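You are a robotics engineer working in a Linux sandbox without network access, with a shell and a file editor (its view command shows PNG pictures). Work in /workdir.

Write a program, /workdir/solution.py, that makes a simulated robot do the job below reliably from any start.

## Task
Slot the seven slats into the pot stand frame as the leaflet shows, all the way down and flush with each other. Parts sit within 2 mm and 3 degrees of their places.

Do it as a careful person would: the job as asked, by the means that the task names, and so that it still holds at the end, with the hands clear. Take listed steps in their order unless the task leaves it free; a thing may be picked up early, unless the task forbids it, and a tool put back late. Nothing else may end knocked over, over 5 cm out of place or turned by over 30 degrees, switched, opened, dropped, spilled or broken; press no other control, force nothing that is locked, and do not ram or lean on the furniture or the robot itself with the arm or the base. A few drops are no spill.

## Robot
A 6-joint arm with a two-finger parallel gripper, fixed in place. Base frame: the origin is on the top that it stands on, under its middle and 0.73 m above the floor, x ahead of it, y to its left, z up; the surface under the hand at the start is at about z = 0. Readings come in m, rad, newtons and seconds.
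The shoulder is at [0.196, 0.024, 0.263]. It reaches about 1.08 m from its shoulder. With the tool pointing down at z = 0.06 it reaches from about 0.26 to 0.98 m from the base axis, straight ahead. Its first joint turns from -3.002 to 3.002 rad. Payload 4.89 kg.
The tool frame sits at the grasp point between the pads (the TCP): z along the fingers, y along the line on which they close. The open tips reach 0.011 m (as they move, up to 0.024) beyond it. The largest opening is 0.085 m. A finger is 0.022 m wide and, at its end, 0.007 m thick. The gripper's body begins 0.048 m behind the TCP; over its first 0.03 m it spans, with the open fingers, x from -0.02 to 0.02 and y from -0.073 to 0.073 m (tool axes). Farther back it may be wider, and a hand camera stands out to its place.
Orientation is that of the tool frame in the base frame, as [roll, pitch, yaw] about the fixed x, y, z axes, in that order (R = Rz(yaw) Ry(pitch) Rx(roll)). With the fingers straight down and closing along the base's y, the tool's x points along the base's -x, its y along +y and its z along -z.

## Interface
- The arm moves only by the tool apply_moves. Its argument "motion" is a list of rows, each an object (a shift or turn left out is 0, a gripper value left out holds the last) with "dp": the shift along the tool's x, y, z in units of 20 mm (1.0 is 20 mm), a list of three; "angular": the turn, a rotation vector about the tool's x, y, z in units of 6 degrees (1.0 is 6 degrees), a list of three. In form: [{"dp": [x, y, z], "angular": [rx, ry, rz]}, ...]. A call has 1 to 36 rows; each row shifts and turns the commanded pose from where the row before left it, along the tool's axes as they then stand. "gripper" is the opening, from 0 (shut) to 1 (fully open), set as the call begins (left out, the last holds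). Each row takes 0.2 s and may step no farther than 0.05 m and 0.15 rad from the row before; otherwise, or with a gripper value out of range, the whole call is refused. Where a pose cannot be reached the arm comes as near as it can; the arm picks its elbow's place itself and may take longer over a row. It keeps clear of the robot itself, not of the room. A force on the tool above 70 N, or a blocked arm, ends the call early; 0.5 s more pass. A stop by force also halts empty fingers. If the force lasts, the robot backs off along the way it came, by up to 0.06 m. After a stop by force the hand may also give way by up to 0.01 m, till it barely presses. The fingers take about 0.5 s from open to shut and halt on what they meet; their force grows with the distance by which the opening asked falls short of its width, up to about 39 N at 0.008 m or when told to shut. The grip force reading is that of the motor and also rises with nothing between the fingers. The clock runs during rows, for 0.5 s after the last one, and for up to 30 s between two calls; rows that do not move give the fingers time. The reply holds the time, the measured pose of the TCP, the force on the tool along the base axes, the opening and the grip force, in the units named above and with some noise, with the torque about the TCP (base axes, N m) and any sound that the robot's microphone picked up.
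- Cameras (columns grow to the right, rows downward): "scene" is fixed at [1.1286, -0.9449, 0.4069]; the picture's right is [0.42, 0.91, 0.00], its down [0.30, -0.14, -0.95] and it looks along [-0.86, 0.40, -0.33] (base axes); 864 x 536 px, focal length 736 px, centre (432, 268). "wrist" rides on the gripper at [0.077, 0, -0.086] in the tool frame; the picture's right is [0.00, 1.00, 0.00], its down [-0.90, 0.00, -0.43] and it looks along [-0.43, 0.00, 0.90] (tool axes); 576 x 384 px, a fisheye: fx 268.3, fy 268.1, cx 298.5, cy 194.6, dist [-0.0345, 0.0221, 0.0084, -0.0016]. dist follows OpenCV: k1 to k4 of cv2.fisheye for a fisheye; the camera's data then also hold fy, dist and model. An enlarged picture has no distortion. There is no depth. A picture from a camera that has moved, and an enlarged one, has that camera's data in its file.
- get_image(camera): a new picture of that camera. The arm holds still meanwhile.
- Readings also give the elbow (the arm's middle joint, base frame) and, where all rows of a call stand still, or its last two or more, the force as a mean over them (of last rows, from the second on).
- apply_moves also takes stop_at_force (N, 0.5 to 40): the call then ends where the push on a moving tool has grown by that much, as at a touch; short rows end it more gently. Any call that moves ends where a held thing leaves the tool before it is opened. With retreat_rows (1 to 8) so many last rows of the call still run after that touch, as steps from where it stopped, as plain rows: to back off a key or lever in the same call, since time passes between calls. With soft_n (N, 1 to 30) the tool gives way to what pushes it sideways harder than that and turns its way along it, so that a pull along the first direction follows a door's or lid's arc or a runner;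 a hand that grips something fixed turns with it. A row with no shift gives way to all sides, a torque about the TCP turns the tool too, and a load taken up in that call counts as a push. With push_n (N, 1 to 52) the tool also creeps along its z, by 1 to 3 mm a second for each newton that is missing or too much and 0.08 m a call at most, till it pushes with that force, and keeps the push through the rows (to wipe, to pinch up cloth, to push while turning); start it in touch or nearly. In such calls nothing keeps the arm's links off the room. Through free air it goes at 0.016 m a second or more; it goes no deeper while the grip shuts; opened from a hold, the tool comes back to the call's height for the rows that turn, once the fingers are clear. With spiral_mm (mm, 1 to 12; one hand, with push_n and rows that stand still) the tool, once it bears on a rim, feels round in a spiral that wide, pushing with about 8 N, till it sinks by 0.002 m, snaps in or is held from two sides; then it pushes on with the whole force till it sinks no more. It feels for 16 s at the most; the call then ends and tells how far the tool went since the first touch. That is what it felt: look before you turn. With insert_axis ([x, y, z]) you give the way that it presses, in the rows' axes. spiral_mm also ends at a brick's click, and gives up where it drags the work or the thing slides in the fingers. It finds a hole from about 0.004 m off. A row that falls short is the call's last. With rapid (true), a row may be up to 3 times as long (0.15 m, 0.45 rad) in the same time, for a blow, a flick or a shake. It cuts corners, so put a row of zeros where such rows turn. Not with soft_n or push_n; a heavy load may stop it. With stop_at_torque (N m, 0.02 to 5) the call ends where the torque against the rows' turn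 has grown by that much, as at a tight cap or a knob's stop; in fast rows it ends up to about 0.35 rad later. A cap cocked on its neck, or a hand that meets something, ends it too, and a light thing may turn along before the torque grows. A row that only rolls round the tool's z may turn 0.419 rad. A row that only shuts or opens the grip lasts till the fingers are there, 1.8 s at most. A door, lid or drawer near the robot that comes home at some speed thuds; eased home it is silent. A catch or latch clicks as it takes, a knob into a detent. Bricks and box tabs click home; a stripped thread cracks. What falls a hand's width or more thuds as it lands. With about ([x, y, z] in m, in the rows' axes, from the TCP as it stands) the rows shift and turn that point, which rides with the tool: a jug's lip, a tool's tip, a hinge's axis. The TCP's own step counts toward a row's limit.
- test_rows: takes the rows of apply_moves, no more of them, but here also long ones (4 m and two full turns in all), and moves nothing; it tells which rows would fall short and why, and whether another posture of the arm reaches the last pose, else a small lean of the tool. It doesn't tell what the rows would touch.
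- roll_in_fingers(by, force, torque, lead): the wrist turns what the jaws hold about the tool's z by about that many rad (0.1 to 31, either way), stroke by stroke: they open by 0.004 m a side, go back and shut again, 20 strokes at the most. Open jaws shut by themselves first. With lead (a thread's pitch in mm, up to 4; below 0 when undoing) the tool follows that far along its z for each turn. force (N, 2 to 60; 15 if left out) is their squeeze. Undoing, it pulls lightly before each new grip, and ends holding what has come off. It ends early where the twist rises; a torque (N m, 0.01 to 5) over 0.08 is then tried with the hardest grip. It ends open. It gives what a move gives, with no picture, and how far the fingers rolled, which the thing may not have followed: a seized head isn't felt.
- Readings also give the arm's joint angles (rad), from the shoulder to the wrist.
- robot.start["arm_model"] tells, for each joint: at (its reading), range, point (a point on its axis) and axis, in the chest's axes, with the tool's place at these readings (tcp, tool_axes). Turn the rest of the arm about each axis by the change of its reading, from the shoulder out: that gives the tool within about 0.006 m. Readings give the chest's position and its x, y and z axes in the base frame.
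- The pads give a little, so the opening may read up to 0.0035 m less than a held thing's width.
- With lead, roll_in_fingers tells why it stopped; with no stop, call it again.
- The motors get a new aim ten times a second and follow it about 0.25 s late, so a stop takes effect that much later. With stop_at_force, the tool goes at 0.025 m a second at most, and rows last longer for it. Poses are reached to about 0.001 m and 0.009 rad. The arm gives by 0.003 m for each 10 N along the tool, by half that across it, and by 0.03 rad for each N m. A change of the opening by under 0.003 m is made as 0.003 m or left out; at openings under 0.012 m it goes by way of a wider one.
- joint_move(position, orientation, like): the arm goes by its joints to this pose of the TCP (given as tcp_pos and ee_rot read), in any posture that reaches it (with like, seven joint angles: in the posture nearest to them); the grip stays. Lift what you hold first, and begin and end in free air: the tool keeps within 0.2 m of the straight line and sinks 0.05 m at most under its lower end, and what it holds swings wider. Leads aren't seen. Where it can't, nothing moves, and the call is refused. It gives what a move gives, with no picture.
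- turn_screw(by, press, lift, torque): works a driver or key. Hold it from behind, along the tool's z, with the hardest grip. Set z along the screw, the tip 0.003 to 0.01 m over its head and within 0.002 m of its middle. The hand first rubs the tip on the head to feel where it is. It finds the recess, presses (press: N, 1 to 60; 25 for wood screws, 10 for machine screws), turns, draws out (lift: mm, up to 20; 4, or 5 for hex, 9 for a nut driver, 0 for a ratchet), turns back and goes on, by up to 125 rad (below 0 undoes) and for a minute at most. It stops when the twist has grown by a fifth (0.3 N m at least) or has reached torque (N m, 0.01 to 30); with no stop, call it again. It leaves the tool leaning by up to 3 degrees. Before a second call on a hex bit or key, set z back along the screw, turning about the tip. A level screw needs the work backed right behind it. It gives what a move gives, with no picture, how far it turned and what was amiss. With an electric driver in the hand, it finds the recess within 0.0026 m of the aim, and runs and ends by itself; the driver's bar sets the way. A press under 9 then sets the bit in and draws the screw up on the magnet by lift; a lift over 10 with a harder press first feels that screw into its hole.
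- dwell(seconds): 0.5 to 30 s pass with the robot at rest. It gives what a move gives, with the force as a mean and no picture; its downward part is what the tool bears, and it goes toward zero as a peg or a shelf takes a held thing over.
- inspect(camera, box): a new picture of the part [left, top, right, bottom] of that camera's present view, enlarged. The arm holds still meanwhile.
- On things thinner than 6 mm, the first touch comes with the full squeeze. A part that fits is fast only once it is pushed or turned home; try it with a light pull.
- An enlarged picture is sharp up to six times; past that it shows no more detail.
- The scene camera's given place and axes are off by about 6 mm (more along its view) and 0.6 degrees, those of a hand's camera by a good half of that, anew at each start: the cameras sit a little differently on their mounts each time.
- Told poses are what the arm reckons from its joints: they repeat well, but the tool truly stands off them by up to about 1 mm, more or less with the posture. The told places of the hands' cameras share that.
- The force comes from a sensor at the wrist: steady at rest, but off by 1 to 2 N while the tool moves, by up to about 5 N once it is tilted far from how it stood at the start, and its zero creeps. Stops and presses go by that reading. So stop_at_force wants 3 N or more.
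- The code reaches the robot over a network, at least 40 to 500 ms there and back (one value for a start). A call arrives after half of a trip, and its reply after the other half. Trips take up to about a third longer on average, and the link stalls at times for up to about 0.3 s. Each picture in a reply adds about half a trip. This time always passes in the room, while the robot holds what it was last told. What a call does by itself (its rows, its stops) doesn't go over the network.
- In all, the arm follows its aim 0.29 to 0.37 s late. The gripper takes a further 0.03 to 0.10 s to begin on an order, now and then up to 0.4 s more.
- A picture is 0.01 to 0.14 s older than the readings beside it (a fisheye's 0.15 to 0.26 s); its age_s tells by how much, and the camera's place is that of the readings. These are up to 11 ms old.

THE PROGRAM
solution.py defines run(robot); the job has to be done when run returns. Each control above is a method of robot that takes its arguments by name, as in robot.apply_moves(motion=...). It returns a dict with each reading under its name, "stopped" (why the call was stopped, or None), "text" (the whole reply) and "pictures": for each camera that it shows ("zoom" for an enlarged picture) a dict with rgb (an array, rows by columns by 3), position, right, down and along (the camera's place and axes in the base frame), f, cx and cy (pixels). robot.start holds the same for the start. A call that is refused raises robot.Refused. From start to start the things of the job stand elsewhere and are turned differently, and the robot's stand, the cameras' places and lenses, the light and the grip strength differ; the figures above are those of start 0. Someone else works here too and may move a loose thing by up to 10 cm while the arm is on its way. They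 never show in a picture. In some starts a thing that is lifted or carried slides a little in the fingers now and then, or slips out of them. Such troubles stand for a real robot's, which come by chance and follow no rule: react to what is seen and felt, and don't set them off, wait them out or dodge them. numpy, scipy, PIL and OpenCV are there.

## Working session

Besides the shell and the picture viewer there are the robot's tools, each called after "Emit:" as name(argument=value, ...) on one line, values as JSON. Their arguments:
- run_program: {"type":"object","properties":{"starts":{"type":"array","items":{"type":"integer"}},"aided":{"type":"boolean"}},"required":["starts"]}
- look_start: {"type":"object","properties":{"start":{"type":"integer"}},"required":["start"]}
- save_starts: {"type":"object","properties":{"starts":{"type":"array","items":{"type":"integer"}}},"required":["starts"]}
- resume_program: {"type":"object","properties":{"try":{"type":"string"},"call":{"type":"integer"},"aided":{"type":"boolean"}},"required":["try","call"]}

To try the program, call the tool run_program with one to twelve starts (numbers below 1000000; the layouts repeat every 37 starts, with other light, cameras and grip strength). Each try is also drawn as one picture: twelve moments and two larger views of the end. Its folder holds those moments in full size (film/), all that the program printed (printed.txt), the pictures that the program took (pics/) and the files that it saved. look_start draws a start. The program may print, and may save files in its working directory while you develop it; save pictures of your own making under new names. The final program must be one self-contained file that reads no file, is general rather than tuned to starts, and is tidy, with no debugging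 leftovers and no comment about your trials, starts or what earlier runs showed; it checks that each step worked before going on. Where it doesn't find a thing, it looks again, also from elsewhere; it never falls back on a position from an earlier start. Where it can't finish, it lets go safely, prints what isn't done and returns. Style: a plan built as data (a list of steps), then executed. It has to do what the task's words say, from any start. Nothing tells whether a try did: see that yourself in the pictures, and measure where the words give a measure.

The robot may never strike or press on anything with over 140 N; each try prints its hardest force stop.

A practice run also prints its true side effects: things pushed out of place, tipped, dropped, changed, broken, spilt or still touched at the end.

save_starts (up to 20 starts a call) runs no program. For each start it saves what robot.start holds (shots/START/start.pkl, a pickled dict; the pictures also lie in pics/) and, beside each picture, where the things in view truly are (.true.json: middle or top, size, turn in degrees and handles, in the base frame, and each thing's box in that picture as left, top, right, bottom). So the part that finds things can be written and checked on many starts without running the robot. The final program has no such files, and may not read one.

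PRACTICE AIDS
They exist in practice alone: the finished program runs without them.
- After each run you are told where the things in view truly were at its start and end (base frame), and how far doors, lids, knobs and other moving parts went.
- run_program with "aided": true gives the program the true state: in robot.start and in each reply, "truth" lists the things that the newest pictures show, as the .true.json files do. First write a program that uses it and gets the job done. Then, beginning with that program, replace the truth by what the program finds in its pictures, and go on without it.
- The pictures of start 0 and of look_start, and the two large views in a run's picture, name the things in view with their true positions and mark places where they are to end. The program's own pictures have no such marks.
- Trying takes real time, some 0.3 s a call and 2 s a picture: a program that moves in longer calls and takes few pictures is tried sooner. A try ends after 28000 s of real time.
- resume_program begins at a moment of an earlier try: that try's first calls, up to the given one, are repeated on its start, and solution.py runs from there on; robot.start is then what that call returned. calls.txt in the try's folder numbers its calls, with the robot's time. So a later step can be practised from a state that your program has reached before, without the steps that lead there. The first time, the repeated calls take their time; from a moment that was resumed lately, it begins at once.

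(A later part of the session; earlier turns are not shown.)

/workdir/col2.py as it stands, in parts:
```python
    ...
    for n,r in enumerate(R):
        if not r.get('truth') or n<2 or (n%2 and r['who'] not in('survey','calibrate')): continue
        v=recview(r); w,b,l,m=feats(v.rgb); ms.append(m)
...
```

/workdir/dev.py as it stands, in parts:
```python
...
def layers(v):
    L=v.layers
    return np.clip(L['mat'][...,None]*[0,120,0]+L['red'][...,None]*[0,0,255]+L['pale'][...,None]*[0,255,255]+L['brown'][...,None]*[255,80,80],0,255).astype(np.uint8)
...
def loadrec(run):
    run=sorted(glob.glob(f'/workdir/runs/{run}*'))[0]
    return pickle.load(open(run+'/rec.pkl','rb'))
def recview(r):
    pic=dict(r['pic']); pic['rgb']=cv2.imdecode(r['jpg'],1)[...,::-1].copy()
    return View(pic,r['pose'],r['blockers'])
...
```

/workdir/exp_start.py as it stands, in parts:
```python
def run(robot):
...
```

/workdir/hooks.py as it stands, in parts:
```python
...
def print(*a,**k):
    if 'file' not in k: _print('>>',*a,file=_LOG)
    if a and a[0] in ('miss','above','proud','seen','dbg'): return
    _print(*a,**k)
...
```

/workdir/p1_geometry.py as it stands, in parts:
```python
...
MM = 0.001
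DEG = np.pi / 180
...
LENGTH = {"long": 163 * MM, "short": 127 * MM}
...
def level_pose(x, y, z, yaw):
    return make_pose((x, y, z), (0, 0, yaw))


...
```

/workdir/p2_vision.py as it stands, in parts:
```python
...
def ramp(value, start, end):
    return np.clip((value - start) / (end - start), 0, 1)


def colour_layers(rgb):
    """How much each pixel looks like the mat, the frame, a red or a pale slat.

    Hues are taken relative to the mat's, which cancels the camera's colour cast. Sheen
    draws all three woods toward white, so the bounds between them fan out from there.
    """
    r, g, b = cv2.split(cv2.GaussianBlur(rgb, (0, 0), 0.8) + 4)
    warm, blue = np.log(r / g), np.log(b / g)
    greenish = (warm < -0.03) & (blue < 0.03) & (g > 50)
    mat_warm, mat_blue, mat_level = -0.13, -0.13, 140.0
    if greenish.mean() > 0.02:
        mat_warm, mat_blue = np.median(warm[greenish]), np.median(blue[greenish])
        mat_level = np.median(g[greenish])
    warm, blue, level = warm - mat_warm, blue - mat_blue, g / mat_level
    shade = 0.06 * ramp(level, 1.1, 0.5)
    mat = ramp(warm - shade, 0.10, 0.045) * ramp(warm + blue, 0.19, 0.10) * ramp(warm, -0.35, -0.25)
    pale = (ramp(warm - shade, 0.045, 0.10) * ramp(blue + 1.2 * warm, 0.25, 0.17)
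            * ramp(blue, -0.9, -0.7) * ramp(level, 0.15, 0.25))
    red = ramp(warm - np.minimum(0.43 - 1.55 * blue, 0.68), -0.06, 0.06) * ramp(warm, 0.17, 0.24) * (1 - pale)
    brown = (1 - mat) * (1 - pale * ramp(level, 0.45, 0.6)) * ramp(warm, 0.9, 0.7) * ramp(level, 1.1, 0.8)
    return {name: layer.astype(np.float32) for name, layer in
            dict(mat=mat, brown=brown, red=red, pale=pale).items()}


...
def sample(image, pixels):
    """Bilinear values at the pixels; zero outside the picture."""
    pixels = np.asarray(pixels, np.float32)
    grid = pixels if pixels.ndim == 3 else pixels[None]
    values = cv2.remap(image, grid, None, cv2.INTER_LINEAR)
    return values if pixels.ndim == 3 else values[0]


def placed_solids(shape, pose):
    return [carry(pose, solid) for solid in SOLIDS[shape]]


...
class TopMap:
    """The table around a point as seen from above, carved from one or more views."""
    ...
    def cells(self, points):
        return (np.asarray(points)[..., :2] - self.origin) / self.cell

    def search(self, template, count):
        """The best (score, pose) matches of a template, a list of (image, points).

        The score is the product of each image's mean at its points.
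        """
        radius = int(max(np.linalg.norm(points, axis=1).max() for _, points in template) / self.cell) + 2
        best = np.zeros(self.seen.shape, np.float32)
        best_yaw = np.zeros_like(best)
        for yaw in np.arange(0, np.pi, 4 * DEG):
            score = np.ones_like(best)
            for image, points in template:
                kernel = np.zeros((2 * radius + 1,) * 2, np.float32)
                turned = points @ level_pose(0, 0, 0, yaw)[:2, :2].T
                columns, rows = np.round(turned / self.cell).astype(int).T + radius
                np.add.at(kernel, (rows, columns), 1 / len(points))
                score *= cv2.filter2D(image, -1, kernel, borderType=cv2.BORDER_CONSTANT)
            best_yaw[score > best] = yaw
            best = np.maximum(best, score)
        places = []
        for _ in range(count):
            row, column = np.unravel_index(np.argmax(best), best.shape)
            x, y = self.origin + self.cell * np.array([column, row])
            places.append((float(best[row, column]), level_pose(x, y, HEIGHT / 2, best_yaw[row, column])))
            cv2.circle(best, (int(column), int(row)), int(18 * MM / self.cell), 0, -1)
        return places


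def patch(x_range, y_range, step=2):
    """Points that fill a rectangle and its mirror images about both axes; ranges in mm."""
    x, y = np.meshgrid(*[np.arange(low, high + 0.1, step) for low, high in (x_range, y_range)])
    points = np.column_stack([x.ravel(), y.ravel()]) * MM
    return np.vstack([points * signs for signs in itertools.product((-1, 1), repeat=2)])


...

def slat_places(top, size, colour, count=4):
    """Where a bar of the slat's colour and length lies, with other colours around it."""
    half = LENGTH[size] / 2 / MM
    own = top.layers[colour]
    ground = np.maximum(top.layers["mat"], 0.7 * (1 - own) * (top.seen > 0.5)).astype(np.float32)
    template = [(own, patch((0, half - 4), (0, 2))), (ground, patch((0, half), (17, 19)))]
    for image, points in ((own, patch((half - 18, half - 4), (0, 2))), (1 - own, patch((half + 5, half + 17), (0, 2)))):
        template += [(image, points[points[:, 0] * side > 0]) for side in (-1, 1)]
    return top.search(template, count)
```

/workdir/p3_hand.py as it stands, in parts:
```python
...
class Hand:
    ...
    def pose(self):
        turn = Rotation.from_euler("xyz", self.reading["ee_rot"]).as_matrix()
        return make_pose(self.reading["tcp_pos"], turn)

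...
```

View /workdir/viz/a.png

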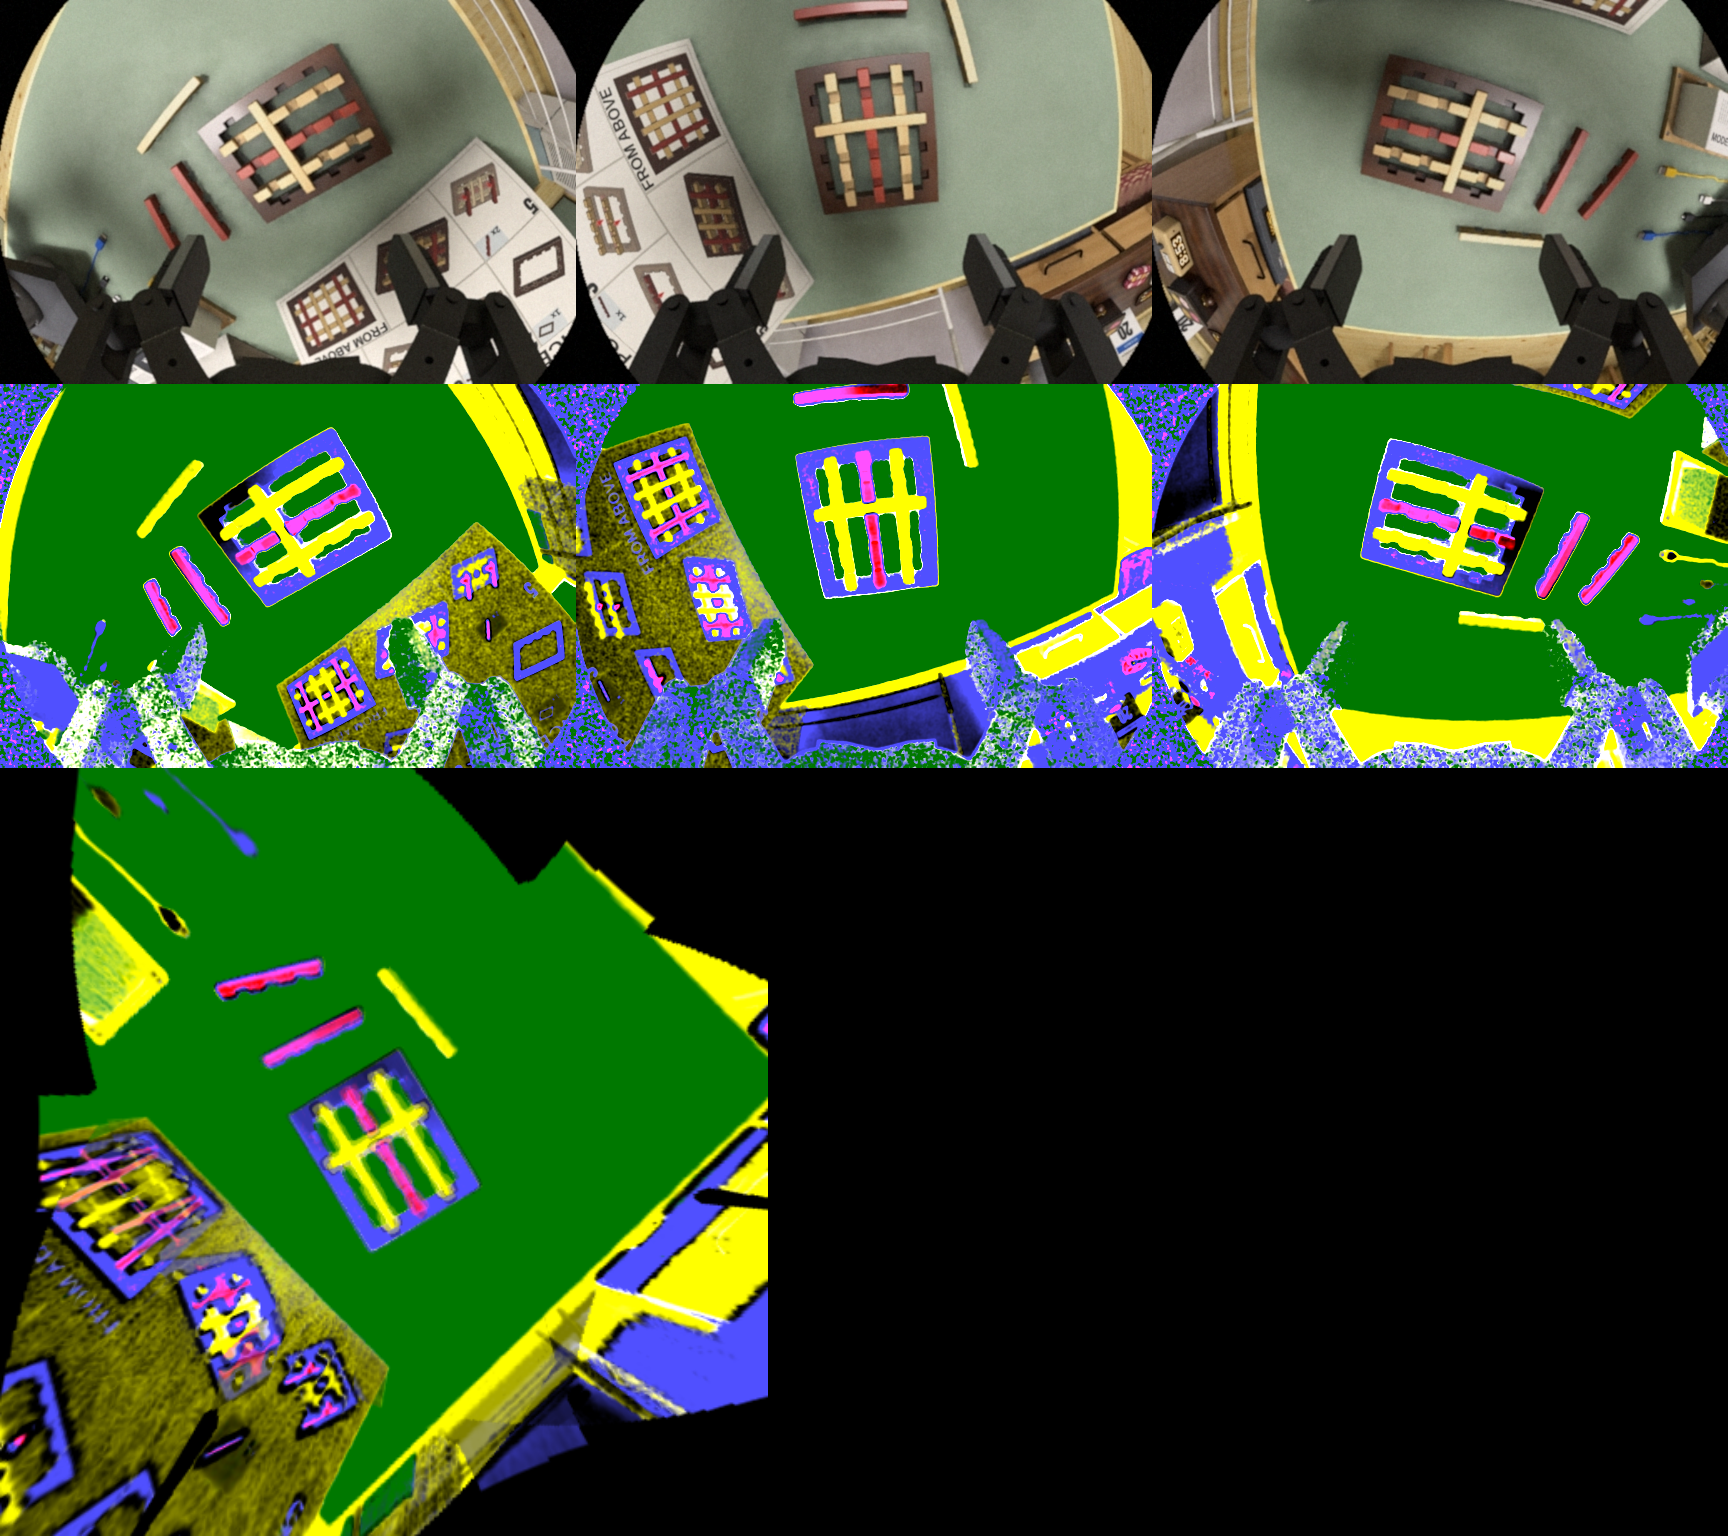

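```bash
cd /workdir && python3 - <<'E'
s=open('p2_vision.py').read()
s=s.replace("greenish = (warm < -0.03) & (blue < 0.03) & (g > 50)","greenish = (warm < 0) & (blue < 0.03) & (warm + blue < -0.1) & (g > 50)")
s=s.replace("* ramp(blue, -0.9, -0.7) * ramp(level, 0.15, 0.25))","* ramp(blue, -0.9, -0.7) * ramp(blue, 0.10, 0.04) * ramp(level, 0.15, 0.25))")
old=s[s.index('def slat_places('):]
new='''def slat_places(top, size, colour, count=6):
    """Where a bar of the slat's colour and length lies, with other colours around it."""
    half = LENGTH[size] / 2 / MM
    own = top.layers[colour]
    other = (1 - own) * np.where(top.seen > 0.5, 1, 0.6).astype(np.float32)
    template = [(own, patch((0, half - 4), (0, 2))),
                (np.maximum(top.layers["mat"], 0.7 * other), patch((0, half), (17, 19)))]
    for image, points in ((own, patch((half - 18, half - 4), (0, 2))), (other, patch((half + 5, half + 17), (0, 2)))):
        template += [(image, points[points[:, 0] * side > 0]) for side in (-1, 1)]
    return top.search(template, count)


def open_ground(top, frame):
    """Where the map shows the mat, the frame or only narrow things, so that nothing tall stands there."""
    ground = (top.layers["mat"] > 0.6).astype(np.uint8)
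    footprint = top.cells(np.vstack(placed_solids("frame", frame)))
    cv2.fillConvexPoly(ground, cv2.convexHull(np.round(footprint).astype(np.int32)), 1)
    kernel = cv2.getStructuringElement(cv2.MORPH_ELLIPSE, (int(44 * MM / top.cell) | 1,) * 2)
    return cv2.morphologyEx(ground, cv2.MORPH_CLOSE, kernel).astype(np.float32)
'''
s=s.replace(old,new)
s=s.replace('''    def search(self, template, count):''','''    def mean(self, image, pose, points):
        """The image's mean at points given in the level axes of the pose."""
        return float(sample(image, self.cells(points @ pose[:2, :2].T + pose[:2, 3])).mean())

    def search(self, template, count):''')
open('p2_vision.py','w').write(s)
E
cat > t15.py <<'E'
from dev import *
from multiprocessing import Pool
def one(run):
    R=pickle.load(open(run+'/rec.pkl','rb')); out=[]
    cal=[r for r in R if r['who']=='calibrate' and r['pic'].get('dist') is not None][:3]
    if len(cal)<3: return ''
    T={}
    for r in [r for r in R if r['who']=='calibrate'][:7]:
        for t in r['truth']:
            if 'slat' in t['name'] or 'frame' in t['name']: T[(t['name'],*t['centre'])]=t
    F=[t for t in T.values() if 'frame' in t['name']][0]; frame=level_pose(*F['centre'],F['yaw']*DEG)
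    top=TopMap([recview(r) for r in cal],frame[:2,3],0.46,2*MM); og=open_ground(top,frame)
    tr=[];fa=[]
    for sz in('long','short'):
      for col in('red','pale'):
        for s,p in slat_places(top,sz,col):
            o=top.mean(og,p,patch((0,60),(0,30),6))
            m=[t['name'] for t in T.values() if 'slat' in t['name'] and np.linalg.norm(p[:2,3]-t['centre'][:2])<(.012 if t['name'].startswith(sz) else .04)]
            if f'{sz} {col} slat' in m: tr.append('%.2f/%.2f'%(s,o))
            elif s>0.35 and not m: fa.append('%.2f/%.2f'%(s,o))
    return f'{run[5:]} {len(tr)} '+' '.join(sorted(tr)[:3])+'  FALSE '+' '.join(sorted(fa)[::-1][:5])
for o in Pool(2).map(one,sorted(glob.glob('runs/01[67]_*')+['runs/011_start1','runs/011_start13'])): print(o)
E
time python3 t15.py
```

```text
011_start1 7 0.80/1.00 0.93/1.00 0.94/1.00  FALSE 0.37/0.20
011_start13 7 0.88/1.00 0.91/1.00 0.91/1.00  FALSE 0.39/0.81
016_start0 7 0.89/1.00 0.91/1.00 0.92/1.00  FALSE 
016_start2 8 0.24/1.00 0.86/0.98 0.91/1.00  FALSE 0.37/0.99
016_start4 7 0.88/1.00 0.93/1.00 0.95/1.00  FALSE 
016_start5 7 0.69/1.00 0.87/1.00 0.91/1.00  FALSE 0.53/1.00 0.44/1.00 0.42/1.00 0.41/1.00 0.41/1.00
016_start6 7 0.75/1.00 0.76/1.00 0.89/1.00  FALSE 0.38/0.00
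016_start7 7 0.77/1.00 0.79/1.00 0.87/1.00  FALSE 0.39/0.00
016_start8 7 0.82/1.00 0.94/1.00 0.95/1.00  FALSE 0.41/1.00
016_start9 7 0.89/1.00 0.93/1.00 0.93/1.00  FALSE 0.41/1.00 0.39/0.99
017_start10 7 0.87/1.00 0.89/1.00 0.92/1.00  FALSE 0.46/0.00 0.37/1.00
017_start11 7 0.87/1.00 0.89/1.00 0.90/1.00  FALSE 
017_start12 7 0.66/1.00 0.90/1.00 0.93/1.00  FALSE 
017_start14 7 0.88/1.00 0.92/1.00 0.93/1.00  FALSE 0.41/1.00
017_start15 7 0.91/1.00 0.92/1.00 0.93/1.00  FALSE 0.43/0.51
017_start16 7 0.86/0.97 0.92/1.00 0.94/1.00  FALSE 0.36/0.00
017_start17 7 0.94/1.00 0.97/1.00 0.97/1.00  FALSE 0.49/1.00

017_start19 7 0.94/1.00 0.97/1.00 0.97/1.00  FALSE 
017_start20 8 0.07/1.00 0.79/1.00 0.90/1.00  FALSE 0.37/0.83

017_start27 7 0.87/1.00 0.88/1.00 0.90/1.00  FALSE 
real	1m43.633s
user	3m24.150s
sys	0m1.227s
```

```bash
cd /workdir && ls && cat build.sh && cat p1_geometry.py
```

```text
__pycache__
build.sh
col.py
col2.npy
col2.py
col3.py
dev.py
exp_ins.py
exp_play.py
exp_start.py
hooks.py
lib0.py
meas.py
p1_geometry.py
p2_old.txt
p2_vision.py
p3_hand.py
p4_job.py
pics
reach.py
runs
shots
show.py
solution.py
start0
stat.sh
t1.py
t10.py
t11.py
t12.py
t13.py
t14.py
t15.py
t2.py
t3.py
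t4.py
t5.py
t6.py
t7.py
t8.py
t9.py
viz
#!/bin/bash
cd /workdir; cat p[0-9]_*.py > solution.py
[ "$1" = final ] || cat hooks.py >> solution.py
python3 -m py_compile solution.py && wc -l solution.py
"""Assemble the lattice pot stand: seven half-lapped slats go into a pocketed frame."""
import itertools
from collections import namedtuple

import cv2
import numpy as np
from scipy.spatial.transform import Rotation

MM = 0.001
DEG = np.pi / 180

# ------------------------------------------------------------------ the parts
# A part's own axes lie at its middle: x along its length, z up as it sits in the stand.

PITCH = 36 * MM
NOTCH = 13 * MM
HEIGHT = 20 * MM
THICK = 12 * MM
POCKET_FLOOR = 8 * MM
FRAME_OUTER = np.array([188, 152]) * MM
FRAME_INNER = np.array([148, 112]) * MM
POCKET_REACH = 8 * MM
LENGTH = {"long": 163 * MM, "short": 127 * MM}
NOTCHES = {"long": PITCH * np.array([-1.5, -0.5, 0.5, 1.5]), "short": PITCH * np.array([-1, 0, 1])}
NOTCH_SIDE = {"long": 1, "short": -1}
SIGNS = np.array(list(itertools.product((-1, 1), repeat=3)))


def block(low, high, chamfer=0.0, bevel=0.0):
    """Corners of a box, chamfered in its x-z profile and bevelled along its y faces."""
    low, high = np.array(low, float), np.array(high, float)
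    cuts = {(chamfer, bevel, 0), (0, bevel, chamfer), (chamfer, 0, bevel), (bevel, 0, chamfer)}
    return np.vstack([(low + high) / 2 + SIGNS * ((high - low) / 2 - cut) for cut in sorted(cuts)])


def spans_between(notches, half_length):
    """The stretches of a bar that its notches leave standing."""
    marks = [-half_length, *np.add.outer(notches, [-NOTCH / 2, NOTCH / 2]).ravel(), half_length]
    return list(zip(marks[::2], marks[1::2]))


def slat_solids(size):
    """A slat as convex pieces: its teeth and the back that joins them."""
    half, y, z = LENGTH[size] / 2, THICK / 2, HEIGHT / 2
    teeth = [block((a, -y, -z), (b, y, z), 1.2 * MM, 0.45 * MM)
             for a, b in spans_between(NOTCHES[size], half)]
    low, high = sorted((0, -NOTCH_SIDE[size] * z))
    return teeth + [block((5 * MM - half, -y, low), (half - 5 * MM, y, high), 0, 0.45 * MM)]


def frame_solids():
    """The frame as its four walls."""
    (ox, oy), (ix, iy), z = FRAME_OUTER / 2, FRAME_INNER / 2, HEIGHT / 2
    walls = [((ix, -oy, -z), (ox, oy, z)), ((-ox, -oy, -z), (-ix, oy, z)),
             ((-ox, iy, -z), (ox, oy, z)), ((-ox, -oy, -z), (ox, -iy, z))]
    return [block(low, high, 0.6 * MM, 0.6 * MM) for low, high in walls]


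SOLIDS = {"long": slat_solids("long"), "short": slat_solids("short"), "frame": frame_solids()}


# ------------------------------------------------------------------ poses (4 x 4)

def make_pose(position=(0, 0, 0), rotation=(0, 0, 0)):
    """A pose from a position and a rotation, given as a matrix or a rotation vector."""
    rotation = np.asarray(rotation, float)
    pose = np.eye(4)
    pose[:3, :3] = rotation if rotation.ndim == 2 else Rotation.from_rotvec(rotation).as_matrix()
    pose[:3, 3] = position
    return pose


def level_pose(x, y, z, yaw):
    return make_pose((x, y, z), (0, 0, yaw))


HALF_TURN = level_pose(0, 0, 0, np.pi)
FLIP = make_pose(rotation=(np.pi, 0, 0))


def inverse(pose):
    return np.linalg.inv(pose)


def carry(pose, points):
    return np.asarray(points) @ pose[:3, :3].T + pose[:3, 3]


def raised(pose, by):
    return make_pose((0, 0, by)) @ pose


def at_height(pose, z):
    return raised(pose, z - pose[2, 3])


def yaw_of(pose):
    return np.arctan2(pose[1, 0], pose[0, 0])


def wrap(angle, period=2 * np.pi):
    return (angle + period / 2) % period - period / 2


def turn_of(pose):
    return Rotation.from_matrix(pose[:3, :3]).as_rotvec()


def nudged(pose, change):
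    """The pose shifted and turned along its own axes."""
    return pose @ make_pose(change[:3], change[3:6])


def close(a, b, shift, turn):
    """Whether two poses differ by less than that shift and turn."""
    change = inverse(a) @ b
    return np.linalg.norm(change[:3, 3]) < shift and np.linalg.norm(turn_of(change)) < turn


def distance(a, b):
    """Level distance between two poses."""
    return float(np.linalg.norm(a[:2, 3] - b[:2, 3]))
```

```bash
cd /workdir && cat p2_vision.py
```

```text
# ------------------------------------------------------------------ seeing

def ramp(value, start, end):
    return np.clip((value - start) / (end - start), 0, 1)


def colour_layers(rgb):
    """How much each pixel looks like the mat, the frame, a red or a pale slat.

    Hues are taken relative to the mat's, which cancels the camera's colour cast. Sheen
    draws all three woods toward white, so the bounds between them fan out from there.
    """
    r, g, b = cv2.split(cv2.GaussianBlur(rgb, (0, 0), 0.8) + 4)
    warm, blue = np.log(r / g), np.log(b / g)
    greenish = (warm < 0) & (blue < 0.03) & (warm + blue < -0.1) & (g > 50)
    mat_warm, mat_blue, mat_level = -0.13, -0.13, 140.0
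    if greenish.mean() > 0.02:
        mat_warm, mat_blue = np.median(warm[greenish]), np.median(blue[greenish])
        mat_level = np.median(g[greenish])
    warm, blue, level = warm - mat_warm, blue - mat_blue, g / mat_level
    shade = 0.06 * ramp(level, 1.1, 0.5)
    mat = ramp(warm - shade, 0.10, 0.045) * ramp(warm + blue, 0.19, 0.10) * ramp(warm, -0.35, -0.25)
    pale = (ramp(warm - shade, 0.045, 0.10) * ramp(blue + 1.2 * warm, 0.25, 0.17)
            * ramp(blue, -0.9, -0.7) * ramp(blue, 0.10, 0.04) * ramp(level, 0.15, 0.25))
    red = ramp(warm - np.minimum(0.43 - 1.55 * blue, 0.68), -0.06, 0.06) * ramp(warm, 0.17, 0.24) * (1 - pale)
    brown = (1 - mat) * (1 - pale * ramp(level, 0.45, 0.6)) * ramp(warm, 0.9, 0.7) * ramp(level, 1.1, 0.8)
    return {name: layer.astype(np.float32) for name, layer in
            dict(mat=mat, brown=brown, red=red, pale=pale).items()}


def camera_pose(picture):
    axes = np.column_stack([picture["right"], picture["down"], picture["along"]])
    return make_pose(picture["position"], Rotation.from_matrix(axes).as_matrix())


class View:
    """One picture with its camera. Blockers are convex bodies that hide a part of it."""

    def __init__(self, picture, pose, blockers=()):
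        self.pose = pose
        self.focal = np.array([picture["f"], picture.get("fy", picture["f"])])
        self.centre = np.array([picture["cx"], picture["cy"]]) - 0.5
        self.fisheye = picture.get("dist")
        self.rgb = np.asarray(picture["rgb"], np.float32)
        self.layers = colour_layers(self.rgb)
        self.clear = 1 - self.cover(blockers)
        if self.fisheye is not None:
            rows, columns = np.indices(self.clear.shape)
            self.clear *= np.hypot(columns - self.centre[0], rows - self.centre[1]) < self.focal[0]

    def project(self, points, pose=None):
        """Pixels of base-frame points; those behind the camera land outside the picture."""
        local = carry(inverse(self.pose if pose is None else pose), points)
        flat = local[..., :2] / np.maximum(local[..., 2:], 1e-4)
        if self.fisheye is not None:
            radius = np.maximum(np.linalg.norm(flat, axis=-1, keepdims=True), 1e-9)
            angle = np.arctan(radius)
            flat = flat / radius * angle * np.polyval([*self.fisheye[::-1], 1], angle ** 2)
        return np.clip(flat * self.focal + self.centre, -5000, 5000)

    def contains(self, pixels, margin=0):
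        size = np.array(self.rgb.shape[1::-1]) - 1
        return np.all((pixels >= margin) & (pixels <= size - margin), axis=-1)

    def layer_at(self, name, points):
        return sample(self.layers[name], self.project(points))

    def cover(self, bodies):
        """Mask of the pixels that the convex bodies (base-frame corners) cover."""
        mask = np.zeros(self.rgb.shape[:2], np.float32)
        for body in bodies:
            hull = cv2.convexHull(np.round(self.project(body) * 16).astype(np.int32))
            cv2.fillConvexPoly(mask, hull, 1, shift=4)
        return mask


def sample(image, pixels):
    """Bilinear values at the pixels; zero outside the picture."""
    pixels = np.asarray(pixels, np.float32)
    grid = pixels if pixels.ndim == 3 else pixels[None]
    values = cv2.remap(image, grid, None, cv2.INTER_LINEAR)
    return values if pixels.ndim == 3 else values[0]


def placed_solids(shape, pose):
    return [carry(pose, solid) for solid in SOLIDS[shape]]


Edges = namedtuple("Edges", "view points normals pixels")


def above_mirroring_faces(points, eye):
    """A wall seen nearly edge-on mirrors the mat, so the frame seems to end at its upper edge."""
    on_wall = np.abs(points[:, :2]) > FRAME_OUTER / 2 - 0.1 * MM
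    edge_on = np.abs(eye[:2] - points[:, :2]) < np.tan(4 * DEG) * eye[2]
    mirrored = np.any(on_wall & edge_on, axis=1) & (points[:, 2] < 0)
    return np.where(mirrored[:, None], points * [1, 1, -1], points)


def outline(view, shape, pose, hidden, spacing=4.0):
    """Points of the part's silhouette, in its own axes, with their outward picture normals."""
    points, normals = [np.zeros((0, 3))], [np.zeros((0, 2))]
    for solid in SOLIDS[shape]:
        pixels = view.project(carry(pose, solid))
        hull = cv2.convexHull(pixels.astype(np.float32), returnPoints=False).ravel()
        for a, b in zip(hull, np.roll(hull, -1)):
            step = pixels[b] - pixels[a]
            length = np.linalg.norm(step)
            count = min(int((length - 2) / spacing), 120)
            if count > 0:
                share = (np.arange(count)[:, None] + 1) / (count + 1)
                points.append(solid[a] + share * (solid[b] - solid[a]))
                normals.append(np.tile([step[1] / length, -step[0] / length], (count, 1)))
    points, normals = np.vstack(points), np.vstack(normals)
    if not len(points):
        return points, normals
    pixels = view.project(carry(pose, points))
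    beyond = view.clear * (1 - view.cover(placed_solids(shape, pose) + list(hidden)))
    keep = (view.contains(pixels, 5) & (sample(beyond, pixels + 3 * normals) > 0.7)
            & (sample(view.clear, pixels - 2 * normals) > 0.7))
    if shape == "frame":
        keep &= np.any(np.abs(points[:, :2]) > FRAME_OUTER / 2 - MM, axis=1)
        points = above_mirroring_faces(points, (inverse(pose) @ view.pose)[:3, 3])
    return points[keep], normals[keep]


def find_edges(view, shape, colour, pose, reach, hidden=()):
    """Search across the silhouette, up to reach (m) each way, for where the part ends."""
    points, normals = outline(view, shape, pose, hidden)
    if not len(points):
        return Edges(view, points, normals, normals)
    depth = np.linalg.norm(pose[:3, 3] - view.pose[:3, 3])
    span = int(max(3, reach * view.focal[0] / depth)) + 4
    offsets = np.arange(-span, span + 0.1, 0.5)
    starts = view.project(carry(pose, points))
    lines = starts[:, None] + offsets[None, :, None] * normals[:, None]
    side = normals[:, None, ::-1] * [1, -1]

    def profile(image):
        return sum(sample(image, lines + k * side) for k in (-1, 0, 1)) / 3

    own = 1 - profile(view.layers["mat"])
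    if shape != "frame":
        own = (own + profile(view.layers[colour])) / 2
    drop = np.zeros_like(own)
    drop[:, 6:-6] = (own[:, :-12] + own[:, 3:-9] - own[:, 9:-3] - own[:, 12:]) / 2
    rough = np.argmax(drop * (1 - 0.3 * np.abs(offsets) / span), axis=1)
    rows = np.arange(len(points))
    colours = profile(view.rgb)
    hue = colours - 0.75 * colours.mean(axis=2, keepdims=True)
    slope = np.zeros_like(own)
    slope[:, 1:-1] = np.sum((hue[:, 2:] - hue[:, :-2]) ** 2, axis=2)
    slope *= np.abs(np.arange(len(offsets)) - rough[:, None]) <= 5
    weight = np.maximum(slope - 0.3 * slope.max(axis=1, keepdims=True), 0) + 1e-9
    found = (weight * offsets).sum(axis=1) / weight.sum(axis=1)
    pixels = starts + found[:, None] * normals
    keep = (drop[rows, rough] > 0.25) & view.contains(pixels, 5)
    return Edges(view, points[keep], normals[keep], pixels[keep])


def edge_errors(edges, pose, camera=None):
    """Pixels by which the model's silhouette lies outside the edges found."""
    pixels = edges.view.project(carry(pose, edges.points), camera)
    return np.sum((pixels - edges.pixels) * edges.normals, axis=1)


def robust_solve(errors, freedom, start, scale):
    """Least squares that discounts errors beyond scale, with priors of width freedom about zero."""
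    freedom = np.asarray(freedom, float)
    values = np.array(start, float)
    free = np.flatnonzero(freedom > 0)
    for _ in range(3):
        error = errors(values)
        slopes = np.column_stack([(errors(values + 1e-5 * np.eye(len(values))[k]) - error) / 1e-5
                                  for k in free])
        step = np.zeros(len(free))
        for _ in range(6):
            weight = 1 / (1 + ((error + slopes @ step) / scale) ** 2) / (2 * scale) ** 2
            normal = slopes.T @ (slopes * weight[:, None]) + np.diag(freedom[free] ** -2)
            step = -np.linalg.solve(normal, slopes.T @ (weight * error)
                                    + values[free] / freedom[free] ** 2)
        values[free] += step
    return values


class Fit(namedtuple("Fit", "pose support sides edges")):
    """A part's pose, with the share of its visible silhouette that agrees with the pictures:
    in all (support) and at its back end, its front end and its two flanks (sides)."""

    @property
    def sound(self):
        return self.sound_in_front and self.sides[0] > 0.3

    @property
    def sound_in_front(self):
        return self.support > 0.55 and min(self.sides[1:]) > 0.3


ON_TABLE = (20 * MM, 20 * MM, MM, 0, 0, 10 * DEG)
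SWELL = 0.3


def side_counts(shape, points):
    """How many of a part's points lie on each of its four sides."""
    end = np.vstack(SOLIDS[shape])[:, 0].max() - 1.3 * MM
    x, y = points[:, :2].T
    return np.bincount(np.where(np.abs(x) > end, x > 0, 2 + (y > 0)), minlength=4)


def fit_part(views, shape, colour, guess, freedom=ON_TABLE, reach=6 * MM, hidden=()):
    """Move the part's model from the guess until its silhouette lies on the pictures' edges.

    Blur may swell the silhouette by a fraction of a pixel, which is solved for as well.
    """
    change = np.zeros(7)
    for share, scale in ((1, 3.0), (0.7, 1.5), (0.35, 0.8), (0, 0.5), (0, 0.4)):
        edges = [find_edges(view, shape, colour, nudged(guess, change), reach * share, hidden)
                 for view in views]
        if sum(len(e.points) for e in edges) < 12:
            return Fit(guess, 0.0, np.zeros(4), edges)
        change = robust_solve(
            lambda c: np.concatenate([edge_errors(e, nudged(guess, c)) for e in edges]) + c[6],
            [*freedom, SWELL], change, scale)
    pose = nudged(guess, change)
    points = np.vstack([e.points for e in edges])
    errors = np.abs(np.concatenate([edge_errors(e, pose) for e in edges]) + change[6])
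    visible = sum(side_counts(shape, outline(view, shape, pose, hidden)[0]) for view in views)
    shares = np.where(visible > 2, side_counts(shape, points[errors < 2.6]) / np.maximum(visible, 1), 1)
    return Fit(pose, np.sum(errors < 1.3) / max(visible.sum(), 1), shares, edges)


def fit_mount(views, frame):
    """The hand camera's error on its mount, and the frame's pose, from several views of it."""
    told = [view.pose for view in views]
    values = np.zeros(13)
    freedom = [5 * MM] * 3 + [0.6 * DEG] * 3 + [*ON_TABLE, SWELL]
    for reach, scale in ((10 * MM, 4.0), (5 * MM, 1.5), (2 * MM, 0.6), (0, 0.4)):
        edges = [find_edges(view, "frame", "brown", nudged(frame, values[6:]), reach)
                 for view in views]
        values = robust_solve(
            lambda v: np.concatenate([edge_errors(e, nudged(frame, v[6:]), nudged(camera, v))
                                      for e, camera in zip(edges, told)]) + v[12], freedom, values, scale)
        for view, camera in zip(views, told):
            view.pose = nudged(camera, values)
    return nudged(np.eye(4), values), nudged(frame, values[6:])


class TopMap:
    """The table around a point as seen from above, carved from one or more views."""

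    def __init__(self, views, centre, half_width, cell, heights=(2 * MM, 11 * MM)):
        ticks = np.arange(-half_width, half_width, cell)
        x, y = np.meshgrid(centre[0] + ticks, centre[1] + ticks)
        self.origin, self.cell = np.array([x[0, 0], y[0, 0]]), cell
        self.layers = {name: np.zeros(x.shape, np.float32) for name in views[0].layers}
        self.seen = np.zeros(x.shape, np.float32)
        for view in views:
            pixels = [view.project(np.dstack([x, y, np.full_like(x, z)])) for z in heights]
            seen = np.min([sample(view.clear, p) for p in pixels], axis=0)
            self.seen += seen
            for name, layer in view.layers.items():
                merge = np.max if name == "mat" else np.min
                self.layers[name] += seen * merge([sample(layer, p) for p in pixels], axis=0)
        for layer in self.layers.values():
            layer /= np.maximum(self.seen, 1)

    def cells(self, points):
        return (np.asarray(points)[..., :2] - self.origin) / self.cell

    def mean(self, image, pose, points):
        """The image's mean at points given in the level axes of the pose."""
        return float(sample(image, self.cells(points @ pose[:2, :2].T + pose[:2, 3])).mean())

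    def search(self, template, count):
        """The best (score, pose) matches of a template, a list of (image, points).

        The score is the product of each image's mean at its points.
        """
        radius = int(max(np.linalg.norm(points, axis=1).max() for _, points in template) / self.cell) + 2
        best = np.zeros(self.seen.shape, np.float32)
        best_yaw = np.zeros_like(best)
        for yaw in np.arange(0, np.pi, 4 * DEG):
            score = np.ones_like(best)
            for image, points in template:
                kernel = np.zeros((2 * radius + 1,) * 2, np.float32)
                turned = points @ level_pose(0, 0, 0, yaw)[:2, :2].T
                columns, rows = np.round(turned / self.cell).astype(int).T + radius
                np.add.at(kernel, (rows, columns), 1 / len(points))
                score *= cv2.filter2D(image, -1, kernel, borderType=cv2.BORDER_CONSTANT)
            best_yaw[score > best] = yaw
            best = np.maximum(best, score)
        places = []
        for _ in range(count):
            row, column = np.unravel_index(np.argmax(best), best.shape)
            x, y = self.origin + self.cell * np.array([column, row])
            places.append((float(best[row, column]), level_pose(x, y, HEIGHT / 2, best_yaw[row, column])))
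            cv2.circle(best, (int(column), int(row)), int(18 * MM / self.cell), 0, -1)
        return places


def patch(x_range, y_range, step=2):
    """Points that fill a rectangle and its mirror images about both axes; ranges in mm."""
    x, y = np.meshgrid(*[np.arange(low, high + 0.1, step) for low, high in (x_range, y_range)])
    points = np.column_stack([x.ravel(), y.ravel()]) * MM
    return np.vstack([points * signs for signs in itertools.product((-1, 1), repeat=2)])


def frame_places(top, count=3):
    """Where a dark ring of the frame's size stands on the mat."""
    (ox, oy), (ix, iy) = FRAME_OUTER / 2 / MM, FRAME_INNER / 2 / MM
    walls = np.vstack([patch((0, ox - 4), (iy + 8, oy - 4)), patch((ix + 8, ox - 4), (0, iy + 8))])
    around = np.vstack([patch((0, ox), (oy + 6, oy + 14)), patch((ox + 6, ox + 14), (0, oy))])
    hole = patch((0, ix - 6), (0, iy - 6), 4)
    brown, mat = top.layers["brown"], top.layers["mat"]
    return top.search([(brown, walls), (mat, around), (1 - brown, hole)], count)


def slat_places(top, size, colour, count=6):
    """Where a bar of the slat's colour and length lies, with other colours around it."""
    half = LENGTH[size] / 2 / MM
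    own = top.layers[colour]
    other = (1 - own) * np.where(top.seen > 0.5, 1, 0.6).astype(np.float32)
    template = [(own, patch((0, half - 4), (0, 2))),
                (np.maximum(top.layers["mat"], 0.7 * other), patch((0, half), (17, 19)))]
    for image, points in ((own, patch((half - 18, half - 4), (0, 2))), (other, patch((half + 5, half + 17), (0, 2)))):
        template += [(image, points[points[:, 0] * side > 0]) for side in (-1, 1)]
    return top.search(template, count)


def open_ground(top, frame):
    """Where the map shows the mat, the frame or only narrow things, so that nothing tall stands there."""
    ground = (top.layers["mat"] > 0.6).astype(np.uint8)
    footprint = top.cells(np.vstack(placed_solids("frame", frame)))
    cv2.fillConvexPoly(ground, cv2.convexHull(np.round(footprint).astype(np.int32)), 1)
    kernel = cv2.getStructuringElement(cv2.MORPH_ELLIPSE, (int(44 * MM / top.cell) | 1,) * 2)
    return cv2.morphologyEx(ground, cv2.MORPH_CLOSE, kernel).astype(np.float32)
```

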